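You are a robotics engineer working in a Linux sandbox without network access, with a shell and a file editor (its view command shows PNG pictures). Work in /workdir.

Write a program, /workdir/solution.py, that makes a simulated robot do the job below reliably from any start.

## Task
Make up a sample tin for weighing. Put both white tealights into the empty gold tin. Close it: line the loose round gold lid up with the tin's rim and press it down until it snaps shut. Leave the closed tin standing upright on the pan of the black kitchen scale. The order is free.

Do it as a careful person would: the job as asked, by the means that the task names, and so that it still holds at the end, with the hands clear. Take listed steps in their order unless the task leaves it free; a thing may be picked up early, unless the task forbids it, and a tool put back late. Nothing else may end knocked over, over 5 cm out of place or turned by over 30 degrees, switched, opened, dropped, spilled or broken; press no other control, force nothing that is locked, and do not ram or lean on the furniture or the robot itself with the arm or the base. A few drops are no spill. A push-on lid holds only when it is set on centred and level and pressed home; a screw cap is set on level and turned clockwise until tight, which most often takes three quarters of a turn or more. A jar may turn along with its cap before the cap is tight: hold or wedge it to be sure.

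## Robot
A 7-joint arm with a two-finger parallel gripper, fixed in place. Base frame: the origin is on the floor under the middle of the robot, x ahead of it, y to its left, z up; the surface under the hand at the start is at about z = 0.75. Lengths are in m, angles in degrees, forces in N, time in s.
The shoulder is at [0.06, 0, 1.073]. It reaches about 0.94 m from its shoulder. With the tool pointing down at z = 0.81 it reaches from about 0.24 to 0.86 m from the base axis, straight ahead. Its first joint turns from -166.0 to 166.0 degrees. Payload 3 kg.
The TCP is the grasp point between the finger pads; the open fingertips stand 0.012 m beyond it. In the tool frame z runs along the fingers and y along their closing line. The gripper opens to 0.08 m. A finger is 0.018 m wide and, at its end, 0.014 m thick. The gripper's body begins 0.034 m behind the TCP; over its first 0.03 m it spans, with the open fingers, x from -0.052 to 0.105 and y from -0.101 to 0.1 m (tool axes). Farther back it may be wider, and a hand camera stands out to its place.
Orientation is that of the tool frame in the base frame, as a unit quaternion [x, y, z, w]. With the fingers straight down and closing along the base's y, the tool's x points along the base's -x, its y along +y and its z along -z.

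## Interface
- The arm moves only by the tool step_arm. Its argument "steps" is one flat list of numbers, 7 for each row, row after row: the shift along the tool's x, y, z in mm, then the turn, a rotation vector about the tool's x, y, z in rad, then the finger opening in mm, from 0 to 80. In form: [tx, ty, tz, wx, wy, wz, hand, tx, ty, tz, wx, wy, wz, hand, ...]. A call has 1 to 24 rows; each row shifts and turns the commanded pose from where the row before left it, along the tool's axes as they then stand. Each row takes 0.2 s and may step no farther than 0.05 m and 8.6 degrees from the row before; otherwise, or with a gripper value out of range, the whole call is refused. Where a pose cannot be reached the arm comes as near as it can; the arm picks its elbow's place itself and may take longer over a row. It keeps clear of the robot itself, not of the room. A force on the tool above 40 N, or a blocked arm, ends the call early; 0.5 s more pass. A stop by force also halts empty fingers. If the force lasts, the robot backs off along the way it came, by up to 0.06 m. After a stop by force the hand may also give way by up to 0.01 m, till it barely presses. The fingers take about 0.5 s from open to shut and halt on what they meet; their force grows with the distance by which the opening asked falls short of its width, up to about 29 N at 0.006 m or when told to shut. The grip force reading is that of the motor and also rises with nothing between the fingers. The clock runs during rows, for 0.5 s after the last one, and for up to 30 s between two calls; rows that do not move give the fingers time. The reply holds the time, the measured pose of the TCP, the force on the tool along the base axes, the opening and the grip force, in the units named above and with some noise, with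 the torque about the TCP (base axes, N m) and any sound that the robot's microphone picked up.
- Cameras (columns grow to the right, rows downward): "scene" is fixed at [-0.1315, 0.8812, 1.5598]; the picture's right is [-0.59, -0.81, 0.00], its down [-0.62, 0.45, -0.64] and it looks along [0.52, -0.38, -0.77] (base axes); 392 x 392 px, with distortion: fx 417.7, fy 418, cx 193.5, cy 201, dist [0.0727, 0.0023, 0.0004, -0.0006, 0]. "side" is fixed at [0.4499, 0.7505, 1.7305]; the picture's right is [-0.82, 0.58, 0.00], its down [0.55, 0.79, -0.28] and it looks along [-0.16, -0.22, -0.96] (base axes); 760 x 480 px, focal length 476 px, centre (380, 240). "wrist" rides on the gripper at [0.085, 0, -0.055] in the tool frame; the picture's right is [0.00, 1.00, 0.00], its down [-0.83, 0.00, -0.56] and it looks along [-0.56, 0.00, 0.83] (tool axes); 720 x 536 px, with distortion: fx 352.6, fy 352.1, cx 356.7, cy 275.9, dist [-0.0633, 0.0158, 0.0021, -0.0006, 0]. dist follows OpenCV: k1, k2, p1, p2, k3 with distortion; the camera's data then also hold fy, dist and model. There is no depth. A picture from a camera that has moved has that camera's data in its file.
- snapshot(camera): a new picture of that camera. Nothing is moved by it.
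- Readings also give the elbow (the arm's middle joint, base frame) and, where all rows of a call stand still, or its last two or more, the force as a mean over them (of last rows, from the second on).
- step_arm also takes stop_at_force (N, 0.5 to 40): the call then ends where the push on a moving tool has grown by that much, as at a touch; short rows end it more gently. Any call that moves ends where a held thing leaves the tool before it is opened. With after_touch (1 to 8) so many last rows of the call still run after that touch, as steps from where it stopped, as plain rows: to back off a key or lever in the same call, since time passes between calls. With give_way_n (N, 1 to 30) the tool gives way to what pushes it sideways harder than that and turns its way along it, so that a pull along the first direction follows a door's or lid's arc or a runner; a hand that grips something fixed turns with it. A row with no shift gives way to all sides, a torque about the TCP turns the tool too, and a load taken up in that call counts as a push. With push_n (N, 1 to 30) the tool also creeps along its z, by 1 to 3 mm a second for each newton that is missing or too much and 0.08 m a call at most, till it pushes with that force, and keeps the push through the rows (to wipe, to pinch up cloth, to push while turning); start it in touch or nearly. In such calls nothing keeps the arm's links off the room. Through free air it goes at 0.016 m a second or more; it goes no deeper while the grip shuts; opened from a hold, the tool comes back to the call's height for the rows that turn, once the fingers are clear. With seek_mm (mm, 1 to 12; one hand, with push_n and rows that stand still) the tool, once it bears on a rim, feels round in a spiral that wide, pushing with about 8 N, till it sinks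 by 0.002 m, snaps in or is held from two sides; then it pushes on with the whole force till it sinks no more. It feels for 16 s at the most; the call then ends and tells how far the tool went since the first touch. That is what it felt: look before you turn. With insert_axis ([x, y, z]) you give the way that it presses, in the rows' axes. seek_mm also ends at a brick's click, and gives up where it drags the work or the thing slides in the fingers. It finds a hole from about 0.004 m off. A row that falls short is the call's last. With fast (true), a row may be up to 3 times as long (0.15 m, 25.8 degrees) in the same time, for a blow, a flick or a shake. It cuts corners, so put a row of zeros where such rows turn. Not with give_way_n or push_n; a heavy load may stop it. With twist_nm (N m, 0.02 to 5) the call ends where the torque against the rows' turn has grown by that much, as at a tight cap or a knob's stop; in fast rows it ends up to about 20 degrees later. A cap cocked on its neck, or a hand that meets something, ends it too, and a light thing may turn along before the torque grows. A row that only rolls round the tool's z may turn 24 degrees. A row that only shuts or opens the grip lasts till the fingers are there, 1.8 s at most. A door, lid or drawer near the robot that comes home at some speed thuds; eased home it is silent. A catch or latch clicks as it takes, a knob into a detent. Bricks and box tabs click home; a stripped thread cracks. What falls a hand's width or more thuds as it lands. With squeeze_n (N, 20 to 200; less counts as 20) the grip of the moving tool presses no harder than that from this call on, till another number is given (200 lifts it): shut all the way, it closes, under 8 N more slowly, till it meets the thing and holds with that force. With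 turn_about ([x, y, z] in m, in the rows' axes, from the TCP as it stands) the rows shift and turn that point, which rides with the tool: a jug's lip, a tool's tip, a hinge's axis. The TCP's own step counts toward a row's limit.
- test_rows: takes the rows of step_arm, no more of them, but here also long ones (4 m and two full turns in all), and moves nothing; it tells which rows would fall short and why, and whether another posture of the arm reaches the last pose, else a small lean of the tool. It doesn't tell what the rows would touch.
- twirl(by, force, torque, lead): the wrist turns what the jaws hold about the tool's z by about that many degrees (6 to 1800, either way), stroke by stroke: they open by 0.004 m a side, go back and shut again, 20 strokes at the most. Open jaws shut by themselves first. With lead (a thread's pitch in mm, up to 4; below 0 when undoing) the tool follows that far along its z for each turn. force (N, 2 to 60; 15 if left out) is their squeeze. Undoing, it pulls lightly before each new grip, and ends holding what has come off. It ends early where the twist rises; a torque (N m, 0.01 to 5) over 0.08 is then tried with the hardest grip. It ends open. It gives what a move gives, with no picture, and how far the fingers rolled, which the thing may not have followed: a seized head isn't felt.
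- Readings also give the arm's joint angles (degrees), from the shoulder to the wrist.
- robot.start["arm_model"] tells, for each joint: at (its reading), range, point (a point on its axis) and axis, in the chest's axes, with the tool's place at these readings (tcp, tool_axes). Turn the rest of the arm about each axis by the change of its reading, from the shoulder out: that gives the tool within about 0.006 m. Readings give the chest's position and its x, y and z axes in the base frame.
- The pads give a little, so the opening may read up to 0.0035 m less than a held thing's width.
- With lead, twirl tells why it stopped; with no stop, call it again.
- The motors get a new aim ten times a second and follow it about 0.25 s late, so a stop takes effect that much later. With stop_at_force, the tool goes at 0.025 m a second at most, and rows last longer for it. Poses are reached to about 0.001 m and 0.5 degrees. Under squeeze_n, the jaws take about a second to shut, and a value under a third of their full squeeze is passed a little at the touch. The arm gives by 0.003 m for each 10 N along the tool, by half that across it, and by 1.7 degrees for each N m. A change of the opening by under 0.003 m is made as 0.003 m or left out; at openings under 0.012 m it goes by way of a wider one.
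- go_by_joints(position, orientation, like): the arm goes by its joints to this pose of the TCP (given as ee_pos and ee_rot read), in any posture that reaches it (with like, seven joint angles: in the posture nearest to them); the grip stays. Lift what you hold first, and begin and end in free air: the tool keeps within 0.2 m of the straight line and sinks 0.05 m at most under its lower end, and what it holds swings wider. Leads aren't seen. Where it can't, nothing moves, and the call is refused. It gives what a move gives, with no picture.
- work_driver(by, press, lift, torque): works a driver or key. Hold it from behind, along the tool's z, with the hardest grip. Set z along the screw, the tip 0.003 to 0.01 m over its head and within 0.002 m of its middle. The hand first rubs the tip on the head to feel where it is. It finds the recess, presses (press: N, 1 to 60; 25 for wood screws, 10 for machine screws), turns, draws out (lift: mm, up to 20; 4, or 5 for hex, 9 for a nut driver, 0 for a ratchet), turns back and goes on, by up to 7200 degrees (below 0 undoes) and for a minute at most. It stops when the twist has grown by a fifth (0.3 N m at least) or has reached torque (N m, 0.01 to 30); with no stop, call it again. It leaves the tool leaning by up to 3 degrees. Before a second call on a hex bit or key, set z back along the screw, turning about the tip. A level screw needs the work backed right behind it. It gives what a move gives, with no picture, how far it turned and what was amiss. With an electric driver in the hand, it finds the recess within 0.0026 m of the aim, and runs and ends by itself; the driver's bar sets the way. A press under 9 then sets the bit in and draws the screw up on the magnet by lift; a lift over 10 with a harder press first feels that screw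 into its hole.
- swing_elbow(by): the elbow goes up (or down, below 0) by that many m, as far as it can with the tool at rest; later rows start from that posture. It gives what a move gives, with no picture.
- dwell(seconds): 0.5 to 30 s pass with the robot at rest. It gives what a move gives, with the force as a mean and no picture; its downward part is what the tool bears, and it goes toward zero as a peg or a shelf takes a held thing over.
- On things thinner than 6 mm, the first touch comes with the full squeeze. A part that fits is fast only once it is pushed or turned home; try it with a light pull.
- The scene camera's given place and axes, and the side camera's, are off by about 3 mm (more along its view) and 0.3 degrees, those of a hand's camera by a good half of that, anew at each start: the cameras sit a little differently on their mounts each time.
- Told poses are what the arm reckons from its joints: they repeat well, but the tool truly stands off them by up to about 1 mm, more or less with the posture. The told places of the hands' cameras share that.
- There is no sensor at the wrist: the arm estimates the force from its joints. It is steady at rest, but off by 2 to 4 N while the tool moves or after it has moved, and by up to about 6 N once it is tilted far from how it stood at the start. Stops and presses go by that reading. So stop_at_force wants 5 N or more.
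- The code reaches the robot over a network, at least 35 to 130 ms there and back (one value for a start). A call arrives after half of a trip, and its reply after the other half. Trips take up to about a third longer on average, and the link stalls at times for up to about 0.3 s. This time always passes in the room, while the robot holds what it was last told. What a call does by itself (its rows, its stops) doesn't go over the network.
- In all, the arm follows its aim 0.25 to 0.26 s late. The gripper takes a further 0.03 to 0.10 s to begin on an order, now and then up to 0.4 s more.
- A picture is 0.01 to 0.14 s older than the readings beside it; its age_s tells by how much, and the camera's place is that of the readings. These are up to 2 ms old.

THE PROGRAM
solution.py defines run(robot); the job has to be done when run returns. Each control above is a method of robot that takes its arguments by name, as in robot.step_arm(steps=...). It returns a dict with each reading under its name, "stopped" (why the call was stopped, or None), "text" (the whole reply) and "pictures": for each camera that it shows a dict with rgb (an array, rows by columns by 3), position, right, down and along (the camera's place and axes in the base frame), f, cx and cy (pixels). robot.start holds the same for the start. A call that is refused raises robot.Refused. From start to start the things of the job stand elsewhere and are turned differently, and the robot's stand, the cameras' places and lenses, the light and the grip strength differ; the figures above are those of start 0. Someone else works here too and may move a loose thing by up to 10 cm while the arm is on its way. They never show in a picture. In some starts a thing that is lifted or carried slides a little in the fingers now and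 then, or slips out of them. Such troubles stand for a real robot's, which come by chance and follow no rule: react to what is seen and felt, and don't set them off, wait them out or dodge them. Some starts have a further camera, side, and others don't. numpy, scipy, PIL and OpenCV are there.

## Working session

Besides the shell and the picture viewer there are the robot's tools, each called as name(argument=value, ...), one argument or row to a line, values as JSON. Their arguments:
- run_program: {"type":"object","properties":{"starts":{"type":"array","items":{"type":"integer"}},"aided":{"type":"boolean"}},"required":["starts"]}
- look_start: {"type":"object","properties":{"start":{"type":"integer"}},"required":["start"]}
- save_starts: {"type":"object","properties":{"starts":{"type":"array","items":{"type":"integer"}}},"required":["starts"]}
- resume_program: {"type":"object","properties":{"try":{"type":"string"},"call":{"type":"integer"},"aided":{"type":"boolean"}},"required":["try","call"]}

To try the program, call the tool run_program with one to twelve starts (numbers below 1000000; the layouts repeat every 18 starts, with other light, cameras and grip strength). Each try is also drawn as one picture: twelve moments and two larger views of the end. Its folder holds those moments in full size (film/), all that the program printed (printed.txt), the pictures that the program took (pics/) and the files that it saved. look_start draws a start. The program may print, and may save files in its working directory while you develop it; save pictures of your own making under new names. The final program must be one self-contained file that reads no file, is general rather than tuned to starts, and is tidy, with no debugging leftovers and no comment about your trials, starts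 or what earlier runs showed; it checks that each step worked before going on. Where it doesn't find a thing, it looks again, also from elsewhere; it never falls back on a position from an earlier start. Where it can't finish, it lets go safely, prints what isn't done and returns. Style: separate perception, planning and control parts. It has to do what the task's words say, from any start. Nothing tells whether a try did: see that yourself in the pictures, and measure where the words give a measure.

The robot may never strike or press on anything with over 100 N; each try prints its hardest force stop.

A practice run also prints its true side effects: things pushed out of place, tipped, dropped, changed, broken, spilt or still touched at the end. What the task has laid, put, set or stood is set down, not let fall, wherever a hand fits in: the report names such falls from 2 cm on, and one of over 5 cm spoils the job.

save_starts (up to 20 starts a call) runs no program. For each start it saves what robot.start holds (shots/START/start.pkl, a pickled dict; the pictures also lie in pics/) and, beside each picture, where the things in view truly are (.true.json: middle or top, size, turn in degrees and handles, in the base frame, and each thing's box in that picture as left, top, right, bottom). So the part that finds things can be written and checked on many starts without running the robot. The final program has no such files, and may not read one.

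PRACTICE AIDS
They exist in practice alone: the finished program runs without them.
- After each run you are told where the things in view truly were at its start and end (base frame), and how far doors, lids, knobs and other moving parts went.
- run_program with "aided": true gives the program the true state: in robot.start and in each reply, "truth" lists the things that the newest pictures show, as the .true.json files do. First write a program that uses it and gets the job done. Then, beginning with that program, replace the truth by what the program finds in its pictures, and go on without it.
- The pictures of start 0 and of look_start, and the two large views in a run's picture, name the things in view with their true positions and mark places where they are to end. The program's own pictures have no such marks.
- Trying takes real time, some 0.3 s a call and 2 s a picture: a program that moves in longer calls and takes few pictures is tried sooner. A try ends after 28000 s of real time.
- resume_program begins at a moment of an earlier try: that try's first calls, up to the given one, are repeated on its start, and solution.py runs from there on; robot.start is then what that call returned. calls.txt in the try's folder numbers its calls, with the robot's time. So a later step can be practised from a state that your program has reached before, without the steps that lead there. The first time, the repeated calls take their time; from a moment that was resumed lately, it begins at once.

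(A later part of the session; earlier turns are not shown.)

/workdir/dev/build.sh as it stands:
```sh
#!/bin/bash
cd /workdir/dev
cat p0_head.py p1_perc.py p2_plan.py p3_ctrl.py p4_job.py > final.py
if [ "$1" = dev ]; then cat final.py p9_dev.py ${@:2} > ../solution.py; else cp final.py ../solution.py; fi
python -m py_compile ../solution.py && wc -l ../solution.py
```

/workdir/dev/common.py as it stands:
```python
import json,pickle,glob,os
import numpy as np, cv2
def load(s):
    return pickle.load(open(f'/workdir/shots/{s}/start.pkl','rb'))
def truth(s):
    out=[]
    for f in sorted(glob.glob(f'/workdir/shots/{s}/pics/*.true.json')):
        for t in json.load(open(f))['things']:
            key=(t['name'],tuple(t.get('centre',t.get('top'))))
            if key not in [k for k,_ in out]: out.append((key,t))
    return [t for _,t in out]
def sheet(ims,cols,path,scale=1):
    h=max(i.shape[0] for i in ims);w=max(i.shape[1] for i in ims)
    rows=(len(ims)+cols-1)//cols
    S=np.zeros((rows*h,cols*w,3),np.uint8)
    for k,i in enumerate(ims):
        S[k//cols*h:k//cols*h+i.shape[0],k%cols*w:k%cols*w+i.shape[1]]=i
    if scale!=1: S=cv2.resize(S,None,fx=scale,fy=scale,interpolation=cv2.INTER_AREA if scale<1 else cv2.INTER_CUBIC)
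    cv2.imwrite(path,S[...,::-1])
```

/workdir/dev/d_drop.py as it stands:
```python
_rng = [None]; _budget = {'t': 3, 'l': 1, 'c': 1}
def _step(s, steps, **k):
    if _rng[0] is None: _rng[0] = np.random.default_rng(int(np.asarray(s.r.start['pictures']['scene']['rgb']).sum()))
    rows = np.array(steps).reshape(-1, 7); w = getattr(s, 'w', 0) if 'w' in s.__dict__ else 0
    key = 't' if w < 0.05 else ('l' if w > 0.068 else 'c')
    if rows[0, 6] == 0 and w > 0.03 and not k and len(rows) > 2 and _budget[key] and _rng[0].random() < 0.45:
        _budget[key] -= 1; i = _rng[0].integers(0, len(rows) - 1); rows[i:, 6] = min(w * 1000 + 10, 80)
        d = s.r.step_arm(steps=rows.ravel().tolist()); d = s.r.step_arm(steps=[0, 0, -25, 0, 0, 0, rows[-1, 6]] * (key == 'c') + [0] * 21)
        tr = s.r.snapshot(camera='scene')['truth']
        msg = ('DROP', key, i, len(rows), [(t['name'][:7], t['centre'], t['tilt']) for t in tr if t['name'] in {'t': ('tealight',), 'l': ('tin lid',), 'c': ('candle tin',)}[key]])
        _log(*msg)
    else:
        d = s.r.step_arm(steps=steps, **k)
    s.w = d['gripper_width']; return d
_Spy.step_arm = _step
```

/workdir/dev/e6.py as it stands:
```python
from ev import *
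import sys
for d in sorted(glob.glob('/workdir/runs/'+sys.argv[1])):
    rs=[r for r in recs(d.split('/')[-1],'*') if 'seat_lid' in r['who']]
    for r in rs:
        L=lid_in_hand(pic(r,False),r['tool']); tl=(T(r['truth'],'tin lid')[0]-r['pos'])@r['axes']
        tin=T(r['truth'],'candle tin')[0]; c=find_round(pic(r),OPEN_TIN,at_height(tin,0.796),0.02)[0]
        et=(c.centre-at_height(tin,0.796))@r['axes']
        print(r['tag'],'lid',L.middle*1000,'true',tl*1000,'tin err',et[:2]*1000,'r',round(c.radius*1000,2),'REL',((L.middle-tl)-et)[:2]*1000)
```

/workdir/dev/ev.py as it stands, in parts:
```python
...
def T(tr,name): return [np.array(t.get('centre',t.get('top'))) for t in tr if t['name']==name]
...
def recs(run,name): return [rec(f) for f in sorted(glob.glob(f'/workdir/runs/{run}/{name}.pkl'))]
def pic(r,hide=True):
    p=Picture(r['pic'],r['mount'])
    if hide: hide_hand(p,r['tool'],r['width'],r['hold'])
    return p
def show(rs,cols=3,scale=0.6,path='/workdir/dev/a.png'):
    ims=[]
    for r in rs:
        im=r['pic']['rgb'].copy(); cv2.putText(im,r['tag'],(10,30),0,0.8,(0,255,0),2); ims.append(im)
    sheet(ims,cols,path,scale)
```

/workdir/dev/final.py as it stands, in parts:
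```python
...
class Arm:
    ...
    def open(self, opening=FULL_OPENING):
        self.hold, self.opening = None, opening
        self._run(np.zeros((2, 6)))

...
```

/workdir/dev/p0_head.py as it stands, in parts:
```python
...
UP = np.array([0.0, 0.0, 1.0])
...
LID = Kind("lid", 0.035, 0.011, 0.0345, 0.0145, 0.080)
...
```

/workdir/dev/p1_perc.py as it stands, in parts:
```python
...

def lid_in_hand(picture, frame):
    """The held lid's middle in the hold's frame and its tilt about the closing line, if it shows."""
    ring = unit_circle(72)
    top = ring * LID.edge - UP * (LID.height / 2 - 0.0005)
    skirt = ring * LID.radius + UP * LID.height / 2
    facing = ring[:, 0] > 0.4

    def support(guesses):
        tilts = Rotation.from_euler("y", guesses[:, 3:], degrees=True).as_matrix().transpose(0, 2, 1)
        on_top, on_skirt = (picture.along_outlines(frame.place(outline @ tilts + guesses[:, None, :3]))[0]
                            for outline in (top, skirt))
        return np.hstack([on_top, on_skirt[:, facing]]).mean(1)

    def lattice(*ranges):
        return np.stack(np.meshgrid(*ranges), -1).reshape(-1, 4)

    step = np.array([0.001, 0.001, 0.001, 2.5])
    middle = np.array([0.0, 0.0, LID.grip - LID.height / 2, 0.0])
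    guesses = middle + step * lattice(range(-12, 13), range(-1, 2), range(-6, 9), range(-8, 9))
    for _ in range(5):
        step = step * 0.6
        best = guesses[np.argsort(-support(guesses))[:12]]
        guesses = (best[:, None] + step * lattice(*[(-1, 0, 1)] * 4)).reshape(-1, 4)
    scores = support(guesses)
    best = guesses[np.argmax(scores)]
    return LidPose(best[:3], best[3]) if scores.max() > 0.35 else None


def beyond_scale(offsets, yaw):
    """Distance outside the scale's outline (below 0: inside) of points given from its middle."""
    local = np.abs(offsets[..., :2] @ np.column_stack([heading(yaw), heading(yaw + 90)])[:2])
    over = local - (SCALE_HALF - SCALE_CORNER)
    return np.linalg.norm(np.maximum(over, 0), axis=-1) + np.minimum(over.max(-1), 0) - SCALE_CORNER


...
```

```bash
cd /workdir/dev && python e6.py '014_*' 2>&1 | tail -20; grep -c SHORT ../runs/014_*/log.txt; cat ../runs/014_*/printed.txt | sort | uniq -c; cat ev.py; cat subst.py
```

```text
014_start19/020_visit-opentin lid [-2.92  0.6  10.47] true [-2.1   0.24 10.1 ] tin err [0.62 0.91] r 31.19 REL [-1.44 -0.55]
014_start20/020_visit-opentin lid [-0.46 -0.64  9.82] true [0.53 0.44 9.7 ] tin err [ 0.12 -0.73] r 31.23 REL [-1.11 -0.35]
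014_start21/020_visit-opentin lid [-0.45 -0.71  9.97] true [ 0.87 -0.62 10.  ] tin err [ 0.65 -0.23] r 31.36 REL [-1.96  0.15]
014_start22/020_visit-opentin lid [-2.74  0.81  9.6 ] true [-2.27 -0.17  9.11] tin err [1.28 1.3 ] r 31.21 REL [-1.75 -0.31]
014_start23/020_visit-opentin lid [-1.04 -0.41  8.64] true [ 0.07 -0.27  7.7 ] tin err [ 0.19 -0.22] r 31.2 REL [-1.3   0.08]
014_start24/020_visit-opentin lid [-2.65  0.45  9.41] true [-0.49 -0.45  7.9 ] tin err [-0.9   0.78] r 31.18 REL [-1.26  0.12]
014_start25/022_visit-opentin lid [-1.84 -0.08  8.54] true [-1.28  0.1   8.1 ] tin err [-0.64 -0.47] r 31.6 REL [0.08 0.29]
014_start26/024_visit-opentin lid [-1.04  0.05  9.57] true [-0.36  0.92  8.5 ] tin err [ 1.59 -0.91] r 31.52 REL [-2.27  0.04]
014_start27/020_visit-opentin lid [-2.72  0.2   8.64] true [-1.51  0.01  8.3 ] tin err [-0.09  0.56] r 31.01 REL [-1.12 -0.37]
014_start28/024_visit-opentin lid [-0.93 -0.78  9.75] true [ 1.21 -0.21  9.01] tin err [-0.48 -0.51] r 31.26 REL [-1.67 -0.06]
014_start29/020_visit-opentin lid [-0.92  1.29  8.76] true [0.01 0.01 7.3 ] tin err [0.29 1.06] r 31.16 REL [-1.22  0.23]
014_start30/022_visit-opentin lid [-2.65  0.23  9.58] true [-1.38  0.2   8.59] tin err [0.32 0.6 ] r 31.29 REL [-1.59 -0.57]
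014_start30/023_visit-opentin lid [-1.86 -0.51  9.59] true [-1.04 -0.31  8.98] tin err [-0.73  1.4 ] r 31.93 REL [-0.08 -1.6 ]
../runs/014_start19/log.txt:0
../runs/014_start20/log.txt:0
../runs/014_start21/log.txt:0
../runs/014_start22/log.txt:0
../runs/014_start23/log.txt:0
../runs/014_start24/log.txt:0
../runs/014_start25/log.txt:0
../runs/014_start26/log.txt:0
../runs/014_start27/log.txt:0
../runs/014_start28/log.txt:0
../runs/014_start29/log.txt:0
../runs/014_start30/log.txt:0
     12 Done: the closed tin stands on the scale with both tealights in it.
      1 Trying again: the fingers missed the tealight.
      1 Trying again: the tealight is no longer where it was.
from common import *
exec(open('/workdir/dev/final.py').read())
np.set_printoptions(precision=2,suppress=True,linewidth=200)
KINDS={k.name:k for k in (TEALIGHT,LID,OPEN_TIN,CLOSED_TIN)}
def T(tr,name): return [np.array(t.get('centre',t.get('top'))) for t in tr if t['name']==name]
def full(s):
    tr=truth(s%18); t=[x for x in tr if x['name']=='candle tin'][0]; c=np.array(t['centre']); ex,ey=heading(t['yaw']),heading(t['yaw']+90)
    return dict(tin=[c],lid=[c-0.13*ex],tl=[c+0.14*ex-0.03*ey,c-0.1*ex+0.12*ey],scale=c+0.12*ex+0.22*ey,pan=c+0.12*ex+0.238*ey,yaw=t['yaw'])
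def rec(f):
    r=pickle.load(open(f,'rb')); r['pic']['rgb']=cv2.imdecode(r['pic']['rgb'],1); r['file']=f; r['start']=int(f.split('start')[1].split('/')[0]); r['tool']=Pose(r['pos'],r['axes'])
    r['hold']=r['hold'] and Hold(KINDS[r['hold'][0]],r['hold'][1],r['hold'][2],None); r['tag']='/'.join(f.split('/')[-2:])[:-4]
    return r
def recs(run,name): return [rec(f) for f in sorted(glob.glob(f'/workdir/runs/{run}/{name}.pkl'))]
def pic(r,hide=True):
    p=Picture(r['pic'],r['mount'])
    if hide: hide_hand(p,r['tool'],r['width'],r['hold'])
    return p
def show(rs,cols=3,scale=0.6,path='/workdir/dev/a.png'):
    ims=[]
    for r in rs:
        im=r['pic']['rgb'].copy(); cv2.putText(im,r['tag'],(10,30),0,0.8,(0,255,0),2); ims.append(im)
    sheet(ims,cols,path,scale)
def sub(f,*pairs):
    s=open(f).read()
    for a,b in pairs:
        assert s.count(a)==1,(f,a,s.count(a)); s=s.replace(a,b)
    open(f,'w').write(s)
def between(f,a,b,new):
    s=open(f).read(); i=s.index(a); j=s.index(b,i); open(f,'w').write(s[:i]+new+s[j:])
```

```bash
cd /workdir/dev && ./build.sh dev d_drop.py
```

```text
1129 ../solution.py
```

run_program(
  starts=[31,32,33,34,35,36],
  aided=true,
)

```text
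start 31: the program ran to its end; ended at 167 s after 139 calls; force stops 0; side effects: none; picture: runs/015_start31/film.png
truly, at the start (base frame, m): tealight middle [0.37, -0.32, 0.758], turned -90.0 degrees; candle tin middle [0.4, -0.18, 0.773], turned -90.0 degrees; tealight middle [0.52, -0.08, 0.758], turned -90.0 degrees; kitchen scale pan top [0.638, -0.3, 0.768], turned -90.0 degrees; stirring stick middle [0.76, -0.153, 0.829], turned -90.0 degrees; wooden wick holder middle [0.59, 0.105, 0.751], turned 5.0 degrees; fragrance bottle cap middle [0.781, 0.038, 0.805], turned -88.0 degrees; tin lid middle [0.4, -0.05, 0.755], turned -90.0 degrees; wooden wick holder middle [0.59, 0.135, 0.751], turned -2.0 degrees; fragrance bottle cap middle [0.799, -0.024, 0.805], turned -76.0 degrees; fragrance bottle cap middle [0.775, 0.1, 0.805], turned -100.0 degrees; stirrer pot middle [0.76, -0.13, 0.79], turned -90.0 degrees; fragrance bottle middle [0.781, 0.038, 0.779], turned -88.0 degrees; short candle wick middle [0.58, 0.195, 0.756], turned 6.0 degrees; fragrance bottle middle [0.799, -0.024, 0.779], turned -76.0 degrees; fragrance bottle middle [0.775, 0.1, 0.779], turned -100.0 degrees
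truly, at the end (base frame, m): tealight middle [0.399, -0.184, 0.762], turned -163.0 degrees; candle tin middle [0.398, -0.182, 0.773], turned -90.0 degrees; tealight middle [0.429, -0.154, 0.769], turned -49.0 degrees; kitchen scale pan top [0.638, -0.3, 0.768], turned -90.0 degrees
truly, parts that move: kitchen scale tare button slides from 0 (shut) to 2 (open) mm: -0 at the start, -0 to -0 on the way, -0 at the end
Trying again: the tealight slipped out of the fingers.
Trying again: no tealight is to be seen.
Trying again: the hand met something on its way down to the tealight.
Stopped, because no tealight is to be seen. Not done: putting both tealights into the tin; closing the tin; standing the tin on the scale.

start 32: the program ran to its end; ended at 131 s after 116 calls; force stops 0; side effects: none; picture: runs/015_start32/film.png
truly, at the start (base frame, m): tealight middle [0.27, 0.42, 0.758], turned 0.0 degrees; candle tin middle [0.13, 0.45, 0.773], turned 0.0 degrees; tealight middle [0.03, 0.57, 0.758], turned 0.0 degrees; kitchen scale pan top [0.25, 0.688, 0.768], turned 0.0 degrees; tin lid middle [0.0, 0.45, 0.755], turned 0.0 degrees; kitchen scale tare button middle [0.305, 0.584, 0.769], slid to -0.0 (shut 0.0, open 0.002); kitchen scale middle [0.25, 0.67, 0.759], turned 0.0 degrees; stirring stick middle [0.103, 0.81, 0.829], turned 0.0 degrees
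truly, at the end (base frame, m): tealight middle [0.252, 0.686, 0.797], turned -49.0 degrees; candle tin middle [0.251, 0.691, 0.791], turned -7.0 degrees; tealight middle [0.25, 0.689, 0.78], turned -11.0 degrees; kitchen scale pan top [0.25, 0.688, 0.768], turned 0.0 degrees; tin lid middle [0.251, 0.691, 0.812], turned 83.0 degrees; kitchen scale tare button middle [0.305, 0.584, 0.769], slid to -0.0 (shut 0.0, open 0.002); kitchen scale middle [0.25, 0.67, 0.759], turned 0.0 degrees; stirring stick middle [0.103, 0.81, 0.829], turned 0.0 degrees; stirrer pot middle [0.08, 0.81, 0.79], turned 0.0 degrees; wax pellet tub middle [0.18, 0.93, 0.803], turned 0.0 degrees; fragrance bottle cap middle [-0.026, 0.849, 0.805], turned 14.0 degrees; dial middle [0.35, 0.95, 0.798], turned to 0.0 degrees (shut 0.0, open 355.0); fragrance bottle middle [-0.026, 0.849, 0.779], turned 14.0 degrees; melter power switch middle [0.574, 0.757, 0.81], turned to 90.0 degrees (shut 0.0, open 90.0); kitchen timer middle [0.35, 0.95, 0.767], turned 0.0 degrees; wax tap middle [0.638, 0.735, 0.964], turned to 0.0 degrees (shut 0.0, open 90.0)
truly, parts that move: kitchen scale tare button slides from 0 (shut) to 2 (open) mm: -0 at the start, -0 to -0 on the way, -0 at the end; dial turns from 0 (shut) to 355 (open) degrees: 0 at the start, 0 to 0 on the way, 0 at the end; melter power switch turns from 0 (shut) to 90 (open) degrees: 90 at the start, 90 to 90 on the way, 90 at the end; wax tap turns from 0 (shut) to 90 (open) degrees: 0 at the start, 0 to 0 on the way, 0 at the end
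Trying again: the tealight is no longer where it was.
Trying again: the lid slipped out of the fingers.
Done: the closed tin stands on the scale with both tealights in it.

start 33: the program ran to its end; ended at 185 s after 151 calls; force stops 0; side effects: none; picture: runs/015_start33/film.png
truly, at the start (base frame, m): tealight middle [0.37, -0.22, 0.758], turned -90.0 degrees; candle tin middle [0.4, -0.08, 0.773], turned -90.0 degrees; tealight middle [0.52, 0.02, 0.758], turned -90.0 degrees; kitchen scale pan top [0.638, -0.2, 0.768], turned -90.0 degrees; kitchen scale tare button middle [0.534, -0.255, 0.769], slid to -0.0 (shut 0.0, open 0.002); kitchen scale middle [0.62, -0.2, 0.759], turned -90.0 degrees; tin lid middle [0.4, 0.05, 0.755], turned -90.0 degrees; wax tap middle [0.685, -0.588, 0.964], turned to 0.0 degrees (shut 0.0, open 90.0)
truly, at the end (base frame, m): tealight middle [0.646, -0.196, 0.797], turned -149.0 degrees; candle tin middle [0.642, -0.203, 0.791], turned -100.0 degrees; tealight middle [0.644, -0.2, 0.78], turned -143.0 degrees; kitchen scale pan top [0.638, -0.2, 0.768], turned -90.0 degrees; tin lid middle [0.642, -0.203, 0.812], turned 43.0 degrees; kitchen scale middle [0.62, -0.2, 0.759], turned -90.0 degrees; kitchen scale tare button middle [0.534, -0.255, 0.769], slid to -0.0 (shut 0.0, open 0.002); stirring stick middle [0.76, -0.053, 0.829], turned -90.0 degrees; stirrer pot middle [0.76, -0.03, 0.79], turned -90.0 degrees; wax pellet tub middle [0.88, -0.13, 0.803], turned -90.0 degrees; fragrance bottle cap middle [0.799, 0.076, 0.805], turned -76.0 degrees; dial middle [0.9, -0.3, 0.798], turned to 0.0 degrees (shut 0.0, open 355.0); fragrance bottle middle [0.799, 0.076, 0.779], turned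 -76.0 degrees; melter power switch middle [0.707, -0.524, 0.81], turned to 90.0 degrees (shut 0.0, open 90.0); kitchen timer middle [0.9, -0.3, 0.767], turned -90.0 degrees; fragrance bottle cap middle [0.781, 0.138, 0.805], turned -88.0 degrees
truly, parts that move: kitchen scale tare button slides from 0 (shut) to 2 (open) mm: -0 at the start, -0 to -0 on the way, -0 at the end; wax tap turns from 0 (shut) to 90 (open) degrees: 0 at the start, 0 to 0 on the way, 0 at the end; dial turns from 0 (shut) to 355 (open) degrees: 0 at the start, 0 to 0 on the way, 0 at the end; melter power switch turns from 0 (shut) to 90 (open) degrees: 90 at the start, 90 to 90 on the way, 90 at the end
Trying again: the tealight slipped out of the fingers.
Trying again: the lid slipped out of the fingers.
Trying again: the closed tin slipped out of the fingers.
Done: the closed tin stands on the scale with both tealights in it.

start 34: the program ran to its end; ended at 202 s after 180 calls; force stops 0; side effects: none; picture: runs/015_start34/film.png
truly, at the start (base frame, m): tealight middle [0.27, 0.42, 0.758], turned 0.0 degrees; candle tin middle [0.13, 0.45, 0.773], turned 0.0 degrees; tealight middle [0.03, 0.57, 0.758], turned 0.0 degrees; kitchen scale pan top [0.25, 0.688, 0.768], turned 0.0 degrees; tin lid middle [0.0, 0.45, 0.755], turned 0.0 degrees; stirring stick middle [0.103, 0.81, 0.829], turned 0.0 degrees; wooden wick holder middle [-0.155, 0.64, 0.751], turned 95.0 degrees; wooden wick holder middle [-0.185, 0.64, 0.751], turned 88.0 degrees; stirrer pot middle [0.08, 0.81, 0.79], turned 0.0 degrees; fragrance bottle cap middle [-0.088, 0.831, 0.805], turned 2.0 degrees; fragrance bottle cap middle [-0.026, 0.849, 0.805], turned 14.0 degrees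; kitchen scale middle [0.25, 0.67, 0.759], turned 0.0 degrees; short candle wick middle [-0.245, 0.63, 0.756], turned 96.0 degrees; fragrance bottle cap middle [-0.15, 0.825, 0.805], turned -10.0 degrees; kitchen scale tare button middle [0.305, 0.584, 0.769], slid to -0.0 (shut 0.0, open 0.002); fragrance bottle middle [-0.088, 0.831, 0.779], turned 2.0 degrees
truly, at the end (base frame, m): tealight middle [0.253, 0.693, 0.78], turned -62.0 degrees; candle tin middle [0.249, 0.691, 0.791], turned -17.0 degrees; tealight middle [0.251, 0.688, 0.797], turned -3.0 degrees; kitchen scale pan top [0.25, 0.688, 0.768], turned 0.0 degrees; tin lid middle [0.249, 0.691, 0.812], turned 164.0 degrees; kitchen scale tare button middle [0.305, 0.584, 0.769], slid to -0.0 (shut 0.0, open 0.002); kitchen scale middle [0.25, 0.67, 0.759], turned 0.0 degrees; stirring stick middle [0.103, 0.81, 0.829], turned 0.0 degrees; stirrer pot middle [0.08, 0.81, 0.79], turned 0.0 degrees; wax pellet tub middle [0.18, 0.93, 0.803], turned 0.0 degrees; fragrance bottle cap middle [-0.026, 0.849, 0.805], turned 14.0 degrees; dial middle [0.35, 0.95, 0.798], turned to 0.0 degrees (shut 0.0, open 355.0); fragrance bottle middle [-0.026, 0.849, 0.779], turned 14.0 degrees; melter power switch middle [0.574, 0.757, 0.81], turned to 90.0 degrees (shut 0.0, open 90.0); kitchen timer middle [0.35, 0.95, 0.767], turned 0.0 degrees; fragrance bottle cap middle [-0.088, 0.831, 0.805], turned 2.0 degrees
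truly, parts that move: kitchen scale tare button slides from 0 (shut) to 2 (open) mm: -0 at the start, -0 to -0 on the way, -0 at the end; dial turns from 0 (shut) to 355 (open) degrees: 0 at the start, 0 to 0 on the way, 0 at the end; melter power switch turns from 0 (shut) to 90 (open) degrees: 90 at the start, 90 to 90 on the way, 90 at the end
Trying again: the tealight slipped out of the fingers.
Trying again: the tealight slipped out of the fingers.
Trying again: the tealight slipped out of the fingers.
Trying again: the lid slipped out of the fingers.
Done: the closed tin stands on the scale with both tealights in it.

start 35: the program ran to its end; ended at 175 s after 146 calls; force stops 0; side effects: none; picture: runs/015_start35/film.png
truly, at the start (base frame, m): tealight middle [0.42, 0.52, 0.758], turned 0.0 degrees; candle tin middle [0.28, 0.55, 0.773], turned 0.0 degrees; tealight middle [0.18, 0.67, 0.758], turned 0.0 degrees; kitchen scale pan top [0.4, 0.788, 0.768], turned 0.0 degrees; tin lid middle [0.15, 0.55, 0.755], turned 0.0 degrees
truly, at the end (base frame, m): tealight middle [0.399, 0.79, 0.78], turned 15.0 degrees; candle tin middle [0.402, 0.795, 0.791], turned -7.0 degrees; tealight middle [0.4, 0.793, 0.797], turned 13.0 degrees; kitchen scale pan top [0.4, 0.788, 0.768], turned 0.0 degrees; tin lid middle [0.402, 0.795, 0.812], turned 136.0 degrees; kitchen scale tare button middle [0.455, 0.684, 0.769], slid to -0.0 (shut 0.0, open 0.002); kitchen scale middle [0.4, 0.77, 0.759], turned 0.0 degrees; stirring stick middle [0.253, 0.91, 0.829], turned 0.0 degrees; stirrer pot middle [0.23, 0.91, 0.79], turned 0.0 degrees; wax pellet tub middle [0.33, 1.03, 0.803], turned 0.0 degrees; fragrance bottle cap middle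 [0.124, 0.949, 0.805], turned 14.0 degrees; fragrance bottle middle [0.124, 0.949, 0.779], turned 14.0 degrees; dial middle [0.5, 1.05, 0.798], turned to 0.0 degrees (shut 0.0, open 355.0); fragrance bottle cap middle [0.062, 0.931, 0.805], turned 2.0 degrees; melter power switch middle [0.724, 0.857, 0.81], turned to 90.0 degrees (shut 0.0, open 90.0); kitchen timer middle [0.5, 1.05, 0.767], turned 0.0 degrees
truly, parts that move: kitchen scale tare button slides from 0 (shut) to 2 (open) mm: -0 at the start, -0 to -0 on the way, -0 at the end; melter power switch turns from 0 (shut) to 90 (open) degrees: 90 at the start, 90 to 90 on the way, 90 at the end; dial turns from 0 (shut) to 355 (open) degrees: 0 at the start, 0 to 0 on the way, 0 at the end; wax tap turns from 0 (shut) to 90 (open) degrees: 0 at the start, 0 to 0 on the way, 0 at the end
Trying again: the tealight slipped out of the fingers.
Trying again: the tealight slipped out of the fingers.
Trying again: the lid slipped out of the fingers.
Done: the closed tin stands on the scale with both tealights in it.

start 36: the program ran to its end; ended at 153 s after 130 calls; force stops 0; side effects: none; picture: runs/015_start36/film.png
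truly, at the start (base frame, m): tealight middle [0.42, 0.52, 0.758], turned 0.0 degrees; candle tin middle [0.28, 0.55, 0.773], turned 0.0 degrees; tealight middle [0.18, 0.67, 0.758], turned 0.0 degrees; kitchen scale pan top [0.4, 0.788, 0.768], turned 0.0 degrees
truly, at the end (base frame, m): tealight middle [0.396, 0.793, 0.78], turned -62.0 degrees; candle tin middle [0.398, 0.792, 0.791], turned 1.0 degrees; tealight middle [0.399, 0.783, 0.797], turned 98.0 degrees; kitchen scale pan top [0.4, 0.788, 0.768], turned 0.0 degrees; tin lid middle [0.398, 0.792, 0.812], turned 99.0 degrees; kitchen scale tare button middle [0.455, 0.684, 0.769], slid to -0.0 (shut 0.0, open 0.002); kitchen scale middle [0.4, 0.77, 0.759], turned 0.0 degrees; stirring stick middle [0.253, 0.91, 0.829], turned 0.0 degrees; stirrer pot middle [0.23, 0.91, 0.79], turned 0.0 degrees; wax pellet tub middle [0.33, 1.03, 0.803], turned 0.0 degrees; fragrance bottle cap middle [0.124, 0.949, 0.805], turned 14.0 degrees; fragrance bottle middle [0.124, 0.949, 0.779], turned 14.0 degrees; dial middle [0.5, 1.05, 0.798], turned to 0.0 degrees (shut 0.0, open 355.0); fragrance bottle cap middle [0.062, 0.931, 0.805], turned 2.0 degrees; melter power switch middle [0.724, 0.857, 0.81], turned to 90.0 degrees (shut 0.0, open 90.0); kitchen timer middle [0.5, 1.05, 0.767], turned 0.0 degrees
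truly, parts that move: kitchen scale tare button slides from 0 (shut) to 2 (open) mm: -0 at the start, -0 to -0 on the way, -0 at the end; melter power switch turns from 0 (shut) to 90 (open) degrees: 90 at the start, 90 to 90 on the way, 90 at the end; dial turns from 0 (shut) to 355 (open) degrees: 0 at the start, 0 to 0 on the way, 0 at the end; wax tap turns from 0 (shut) to 90 (open) degrees: 0 at the start, 0 to 0 on the way, 0 at the end
Trying again: the tealight slipped out of the fingers.
Trying again: the tealight slipped out of the fingers.
Done: the closed tin stands on the scale with both tealights in it.
```

```bash
cd /workdir/dev && grep -h DROP ../runs/015_*/log.txt | cut -c1-260; cat v3.py; python v3.py '015_start31'; grep -n "find_round\|PIC" ../runs/015_start31/log.txt | sed -n 25,70p | cut -c1-260
```

```text
DROP t 8 10 [('tealigh', [0.398, -0.184, 0.762], 0), ('tealigh', [0.429, -0.154, 0.769], 90)]
DROP l 3 15 [('tin lid', [0.0, 0.451, 0.755], 0)]
DROP t 0 10 [('tealigh', [0.37, -0.22, 0.758], 0), ('tealigh', [0.402, -0.08, 0.762], 0)]
DROP l 11 14 [('tin lid', [0.403, 0.005, 0.755], 0)]
DROP c 2 4 [('candle ', [0.6, -0.191, 0.791], 0)]
DROP t 2 10 [('tealigh', [0.27, 0.42, 0.758], 0), ('tealigh', [0.013, 0.569, 0.758], 0)]
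DROP t 4 10 [('tealigh', [0.134, 0.453, 0.762], 0), ('tealigh', [0.032, 0.543, 0.758], 0)]
DROP t 8 15 [('tealigh', [0.134, 0.453, 0.762], 0), ('tealigh', [0.079, 0.503, 0.758], 0)]
DROP l 0 4 [('tin lid', [0.055, 0.439, 0.755], 0)]
DROP t 4 11 [('tealigh', [0.395, 0.527, 0.758], 0), ('tealigh', [0.18, 0.67, 0.758], 0)]
DROP t 8 13 [('tealigh', [0.332, 0.538, 0.758], 0), ('tealigh', [0.18, 0.67, 0.758], 0)]
DROP l 7 15 [('tin lid', [0.169, 0.547, 0.755], 0)]
DROP t 5 10 [('tealigh', [0.279, 0.55, 0.762], 0), ('tealigh', [0.207, 0.636, 0.758], 0)]
DROP t 1 16 [('tealigh', [0.279, 0.55, 0.762], 0), ('tealigh', [0.208, 0.644, 0.758], 0)]
from ev import *
import re,sys
rs=[]
for d in sorted(glob.glob('/workdir/runs/'+sys.argv[1])):
    L=open(d+'/log.txt').read().split('DROP')
    if len(L)<2: continue
    ns=[n for n,w in re.findall(r'PIC (\d+) (\S+)',L[-1]) if 'opentin' not in w][:2]
    for n in ns: rs+=recs(d.split('/')[-1],f'{int(n):03d}_*')
show(rs,4,0.62)
52:    find_round open tin [Circle(centre=([ 0.3999, -0.1793,  0.796 ]), radius=(0.03144647027648214), quality=(1.0), seen=(1.0)), Circle(centre=([ 0.3871, -0.0716,  0.796 ]), radius=(0.03009225650304546), quality=(0.8545454545454545), seen=(0.4583333333333333
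53:    find_round open tin []
56:PIC 12 visit:tealight locate pick_up fill_tin
57:    find_round tealight [Circle(centre=([ 0.5183, -0.0787,  0.767 ]), radius=(0.01830159518236888), quality=(0.9333333333333333), seen=(1.0))]
58:    find_round tealight []
60:PIC 13 remeasure:tealight pick_up fill_tin
61:    find_round tealight [Circle(centre=([ 0.5191, -0.0791,  0.767 ]), radius=(0.018811624574488674), quality=(0.975), seen=(1.0))]
69:PIC 14 visit:opentin locate fill_tin
70:    find_round open tin [Circle(centre=([ 0.3968, -0.1819,  0.796 ]), radius=(0.031368724966554115), quality=(1.0), seen=(1.0))]
71:    find_round open tin []
74:PIC 15 visit:tealight locate pick_up fill_tin
75:    find_round tealight []
76:    find_round tealight []
78:PIC 16 visit:tealight locate pick_up fill_tin
79:    find_round tealight []
80:    find_round tealight []
82:PIC 17 visit:tealight locate pick_up fill_tin
83:    find_round tealight []
84:    find_round tealight []
87:PIC 18 surveys search locate pick_up fill_tin
89:PIC 19 surveys search locate pick_up fill_tin
93:PIC 20 surveys search locate pick_up fill_tin
95:PIC 21 surveys search locate pick_up fill_tin
99:PIC 22 surveys search locate pick_up fill_tin
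101:PIC 23 surveys search locate pick_up fill_tin
105:PIC 24 surveys search locate pick_up fill_tin
107:PIC 25 surveys search locate pick_up fill_tin
111:PIC 26 surveys search locate pick_up fill_tin
113:PIC 27 surveys search locate pick_up fill_tin
118:PIC 28 visit:opentin locate fill_tin
119:    find_round open tin []
120:    find_round open tin []
122:PIC 29 visit:opentin locate fill_tin
123:    find_round open tin [Circle(centre=([ 0.3634, -0.032 ,  0.796 ]), radius=(0.030748142272271798), quality=(0.9661016949152542), seen=(0.49166666666666664))]
124:    find_round open tin []
126:PIC 30 visit:opentin locate fill_tin
127:    find_round open tin [Circle(centre=([ 0.3634, -0.032 ,  0.796 ]), radius=(0.030753748035907236), quality=(0.9322033898305084), seen=(0.49166666666666664))]
128:    find_round open tin []
131:PIC 31 visit:tealight locate pick_up fill_tin
132:    find_round tealight []
133:    find_round tealight []
135:PIC 32 visit:tealight locate pick_up fill_tin
136:    find_round tealight []
137:    find_round tealight []
139:PIC 33 visit:tealight locate pick_up fill_tin
140:    find_round tealight []
```

View /workdir/dev/a.png

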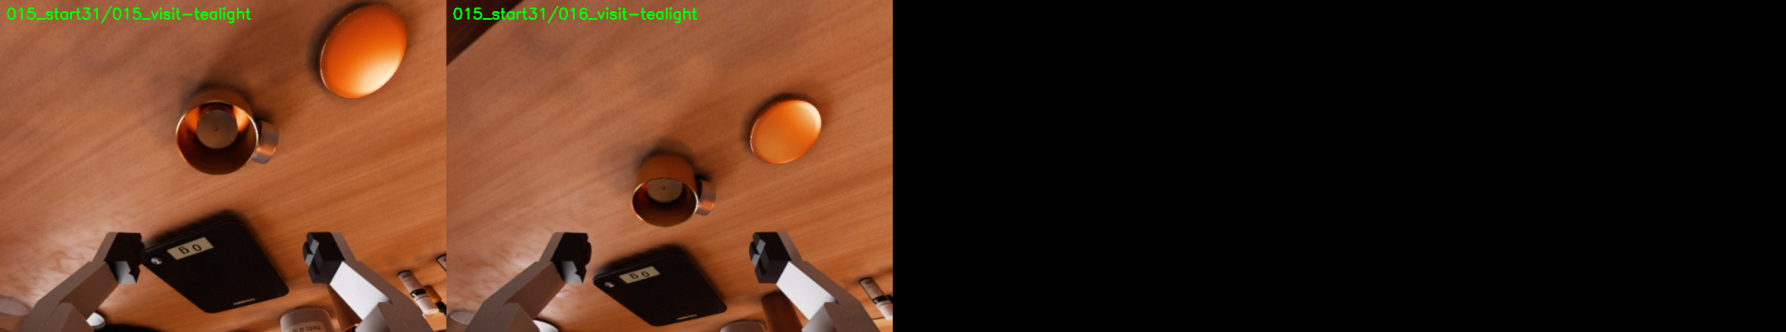

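```bash
cd /workdir/dev && sed -n 84,135p ../runs/015_start31/log.txt | cut -c1-220; cat > v4.py <<'E'
from ev import *
import sys
rs=[]
for n in sys.argv[2:]: rs+=recs(sys.argv[1],f'{int(n):03d}_*')
show(rs,3,0.62)
E
python v4.py 015_start31 26 27 28 29 30 31
```

```text
    find_round tealight []
58.8 move/rise/swing_to [0.4706, -0.2154, 0.9606] [-0.6, 1.7, -0.6] 0.08   
60.2 swing_to/surveys/search [0.3981, -0.2493, 1.08] [1.6, -0.5, 0.9] 0.08   
PIC 18 surveys search locate pick_up fill_tin
61.8 swing_to/surveys/search [0.4752, -0.0614, 1.0801] [1.4, -1.9, -0.2] 0.08   
PIC 19 surveys search locate pick_up fill_tin
    likely_places tealight [((0.5376664149556455), ([ 0.3974, -0.1828,  0.767 ]))]
    likely_places tealight [((0.32753075180556845), ([ 0.3944, -0.1828,  0.785 ]))]
65.5 swing_to/surveys/search [0.0486, -0.4202, 1.0796] [-0.2, 0.8, -0.2] 0.08   
PIC 20 surveys search locate pick_up fill_tin
67.1 swing_to/surveys/search [0.2486, -0.3754, 1.0801] [-0.8, 1.4, -1.9] 0.08   
PIC 21 surveys search locate pick_up fill_tin
    likely_places tealight [((0.32569709163373456), ([ 0.3988, -0.1813,  0.767 ]))]
    likely_places tealight [((0.3228034802787964), ([ 0.3898, -0.1873,  0.785 ]))]
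70.7 swing_to/surveys/search [0.458, 0.1335, 1.0799] [0.7, -0.8, -1.5] 0.08   
PIC 22 surveys search locate pick_up fill_tin
72.5 swing_to/surveys/search [0.3486, 0.3049, 1.0797] [0.3, -1.5, -1.8] 0.08   
PIC 23 surveys search locate pick_up fill_tin
    likely_places tealight []
    likely_places tealight []
80.2 swing_to/surveys/search [-0.2895, -0.2321, 1.0798] [-0.4, 0.2, -2.2] 0.08   
PIC 24 surveys search locate pick_up fill_tin
82.0 swing_to/surveys/search [-0.1397, -0.3692, 1.08] [0.3, 0.4, -1.5] 0.08   
PIC 25 surveys search locate pick_up fill_tin
    likely_places tealight []
    likely_places tealight []
88.8 swing_to/surveys/search [0.1786, 0.4035, 1.0799] [1.1, -0.4, -1.3] 0.08   
PIC 26 surveys search locate pick_up fill_tin
90.5 swing_to/surveys/search [-0.0247, 0.4116, 1.0796] [-0.4, -0.2, -0.6] 0.08   
PIC 27 surveys search locate pick_up fill_tin
    likely_places tealight []
    likely_places tealight []
92.1 open/get_clear [-0.0244, 0.4119, 1.0796] [-0.4, 0.4, 0.1] 0.08   
95.2 move/travel/visit [0.1518, 0.1747, 0.9984] [1.3, -0.2, -1.3] 0.08   SHORT
PIC 28 visit:opentin locate fill_tin
    find_round open tin []
    find_round open tin []
96.2 move/travel/visit [0.1519, 0.1746, 0.9984] [1.2, 0.0, -1.4] 0.08   SHORT
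PIC 29 visit:opentin locate fill_tin
    find_round open tin [Circle(centre=([ 0.3634, -0.032 ,  0.796 ]), radius=(0.030748142272271798), quality=(0.9661016949152542), seen=(0.49166666666666664))]
    find_round open tin []
97.2 move/travel/visit [0.1519, 0.1746, 0.9984] [1.3, 0.1, -1.3] 0.08   SHORT
PIC 30 visit:opentin locate fill_tin
    find_round open tin [Circle(centre=([ 0.3634, -0.032 ,  0.796 ]), radius=(0.030753748035907236), quality=(0.9322033898305084), seen=(0.49166666666666664))]
    find_round open tin []
    count_tealights 0
98.2 move/travel/visit [0.1519, 0.1746, 0.9984] [1.3, 0.0, -1.3] 0.08   SHORT
PIC 31 visit:tealight locate pick_up fill_tin
    find_round tealight []
    find_round tealight []
99.2 move/travel/visit [0.1519, 0.1746, 0.9984] [1.3, 0.1, -1.3] 0.08   SHORT
PIC 32 visit:tealight locate pick_up fill_tin
```

View /workdir/dev/a.png

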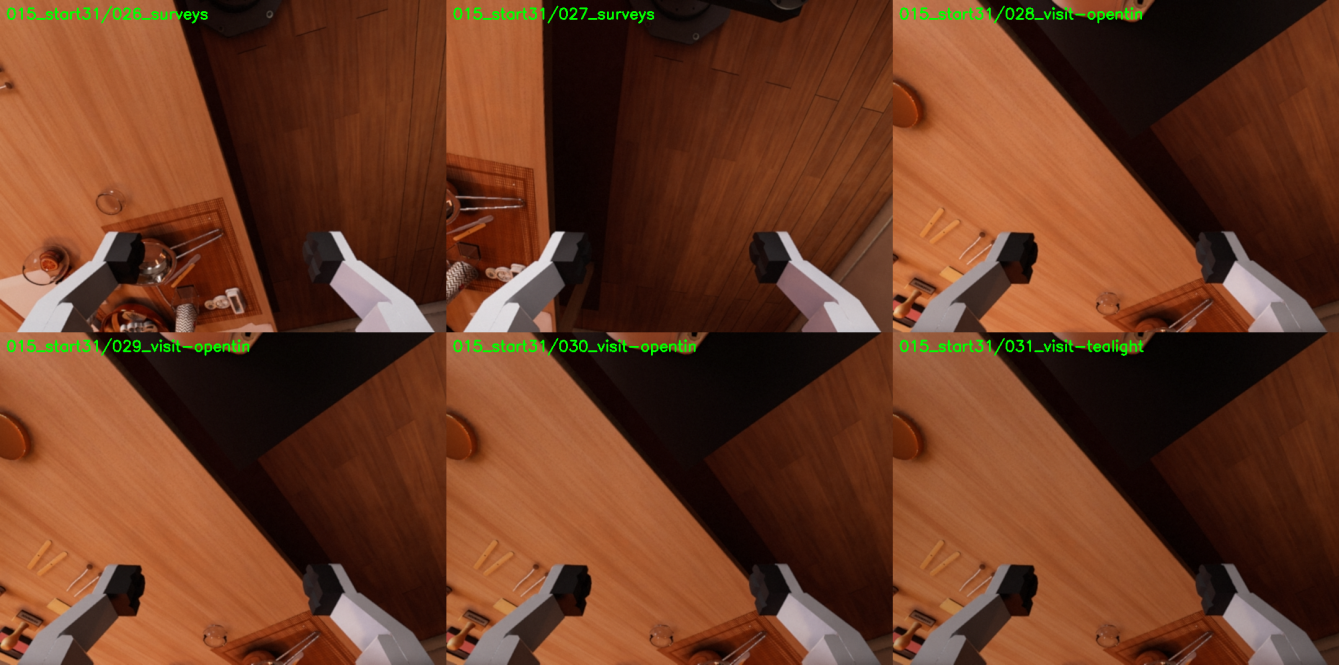

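```bash
cd /workdir/dev && cat e6.py; cat common.py; python v4.py '014_start2[0-2]' 19 20
```

```text
from ev import *
import sys
for d in sorted(glob.glob('/workdir/runs/'+sys.argv[1])):
    rs=[r for r in recs(d.split('/')[-1],'*') if 'seat_lid' in r['who']]
    for r in rs:
        L=lid_in_hand(pic(r,False),r['tool']); tl=(T(r['truth'],'tin lid')[0]-r['pos'])@r['axes']
        tin=T(r['truth'],'candle tin')[0]; c=find_round(pic(r),OPEN_TIN,at_height(tin,0.796),0.02)[0]
        et=(c.centre-at_height(tin,0.796))@r['axes']
        print(r['tag'],'lid',L.middle*1000,'true',tl*1000,'tin err',et[:2]*1000,'r',round(c.radius*1000,2),'REL',((L.middle-tl)-et)[:2]*1000)
import json,pickle,glob,os
import numpy as np, cv2
def load(s):
    return pickle.load(open(f'/workdir/shots/{s}/start.pkl','rb'))
def truth(s):
    out=[]
    for f in sorted(glob.glob(f'/workdir/shots/{s}/pics/*.true.json')):
        for t in json.load(open(f))['things']:
            key=(t['name'],tuple(t.get('centre',t.get('top'))))
            if key not in [k for k,_ in out]: out.append((key,t))
    return [t for _,t in out]
def sheet(ims,cols,path,scale=1):
    h=max(i.shape[0] for i in ims);w=max(i.shape[1] for i in ims)
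    rows=(len(ims)+cols-1)//cols
    S=np.zeros((rows*h,cols*w,3),np.uint8)
    for k,i in enumerate(ims):
        S[k//cols*h:k//cols*h+i.shape[0],k%cols*w:k%cols*w+i.shape[1]]=i
    if scale!=1: S=cv2.resize(S,None,fx=scale,fy=scale,interpolation=cv2.INTER_AREA if scale<1 else cv2.INTER_CUBIC)
    cv2.imwrite(path,S[...,::-1])
```

View /workdir/dev/a.png

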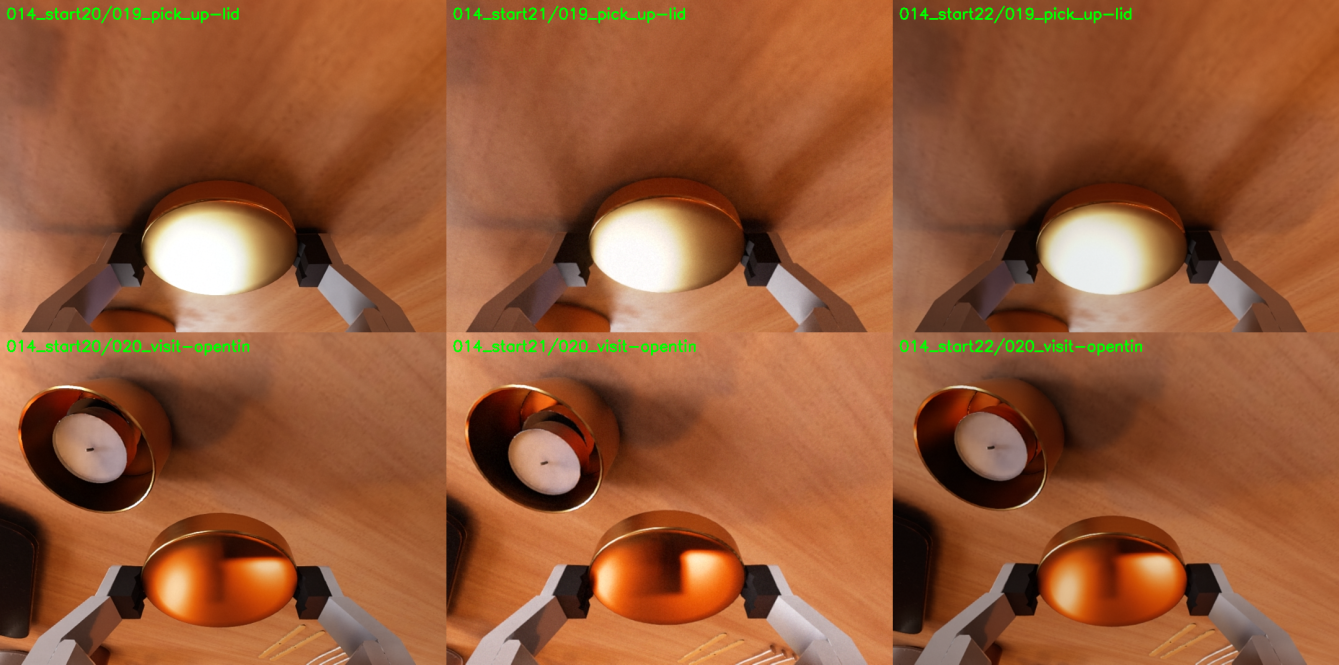

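```bash
cd /workdir/dev && ./build.sh dev >/dev/null && cat > e10.py <<'E'
from ev import *
import ev,inspect,sys
src=open('p1_perc.py').read(); src=src[src.index('def lid_in_hand'):src.index('def beyond_scale')]
rs=[r for r in recs('01[45]_*','*opentin') if 'seat_lid' in r['who']]
ps=[pic(r,False) for r in rs]
for a,b,h in ((0.0345,0.035,0),(0.034,0.035,0),(0.034,0.0345,0),(0.034,0.0345,0.0005),(0.0338,0.0345,0)):
    s=src.replace('ring * LID.edge',f'ring * {a}').replace('ring * LID.radius + UP * LID.height / 2',f'ring * {b} + UP*(LID.height/2-{h})'); exec(s,ev.__dict__)
    E=[]
    for r,p in zip(rs,ps):
        L=ev.lid_in_hand(p,r['tool']); tl=(T(r['truth'],'tin lid')[0]-r['pos'])@r['axes']; E.append(np.r_[(L.middle-tl)*1000,L.tilt])
    print(a,b,h,np.mean(E,0),np.std(E,0),len(E),flush=True)
E
time python e10.py
```

```text
0.0345 0.035 0 [-1.06  0.06  0.69 -0.06] [0.58 0.65 0.45 0.38] 19
0.034 0.035 0 [-0.5   0.03  0.06  0.04] [0.62 0.66 0.51 0.31] 19
0.034 0.0345 0 [ 0.11  0.06 -0.17  0.03] [0.63 0.65 0.52 0.39] 19
0.034 0.0345 0.0005 [ 0.32  0.03 -0.06 -0.51] [0.59 0.67 0.52 0.6 ] 19
0.0338 0.0345 0 [ 0.34  0.04 -0.44  0.1 ] [0.61 0.65 0.54 0.35] 19
real	0m51.229s
user	0m47.856s
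sys	0m5.980s
```

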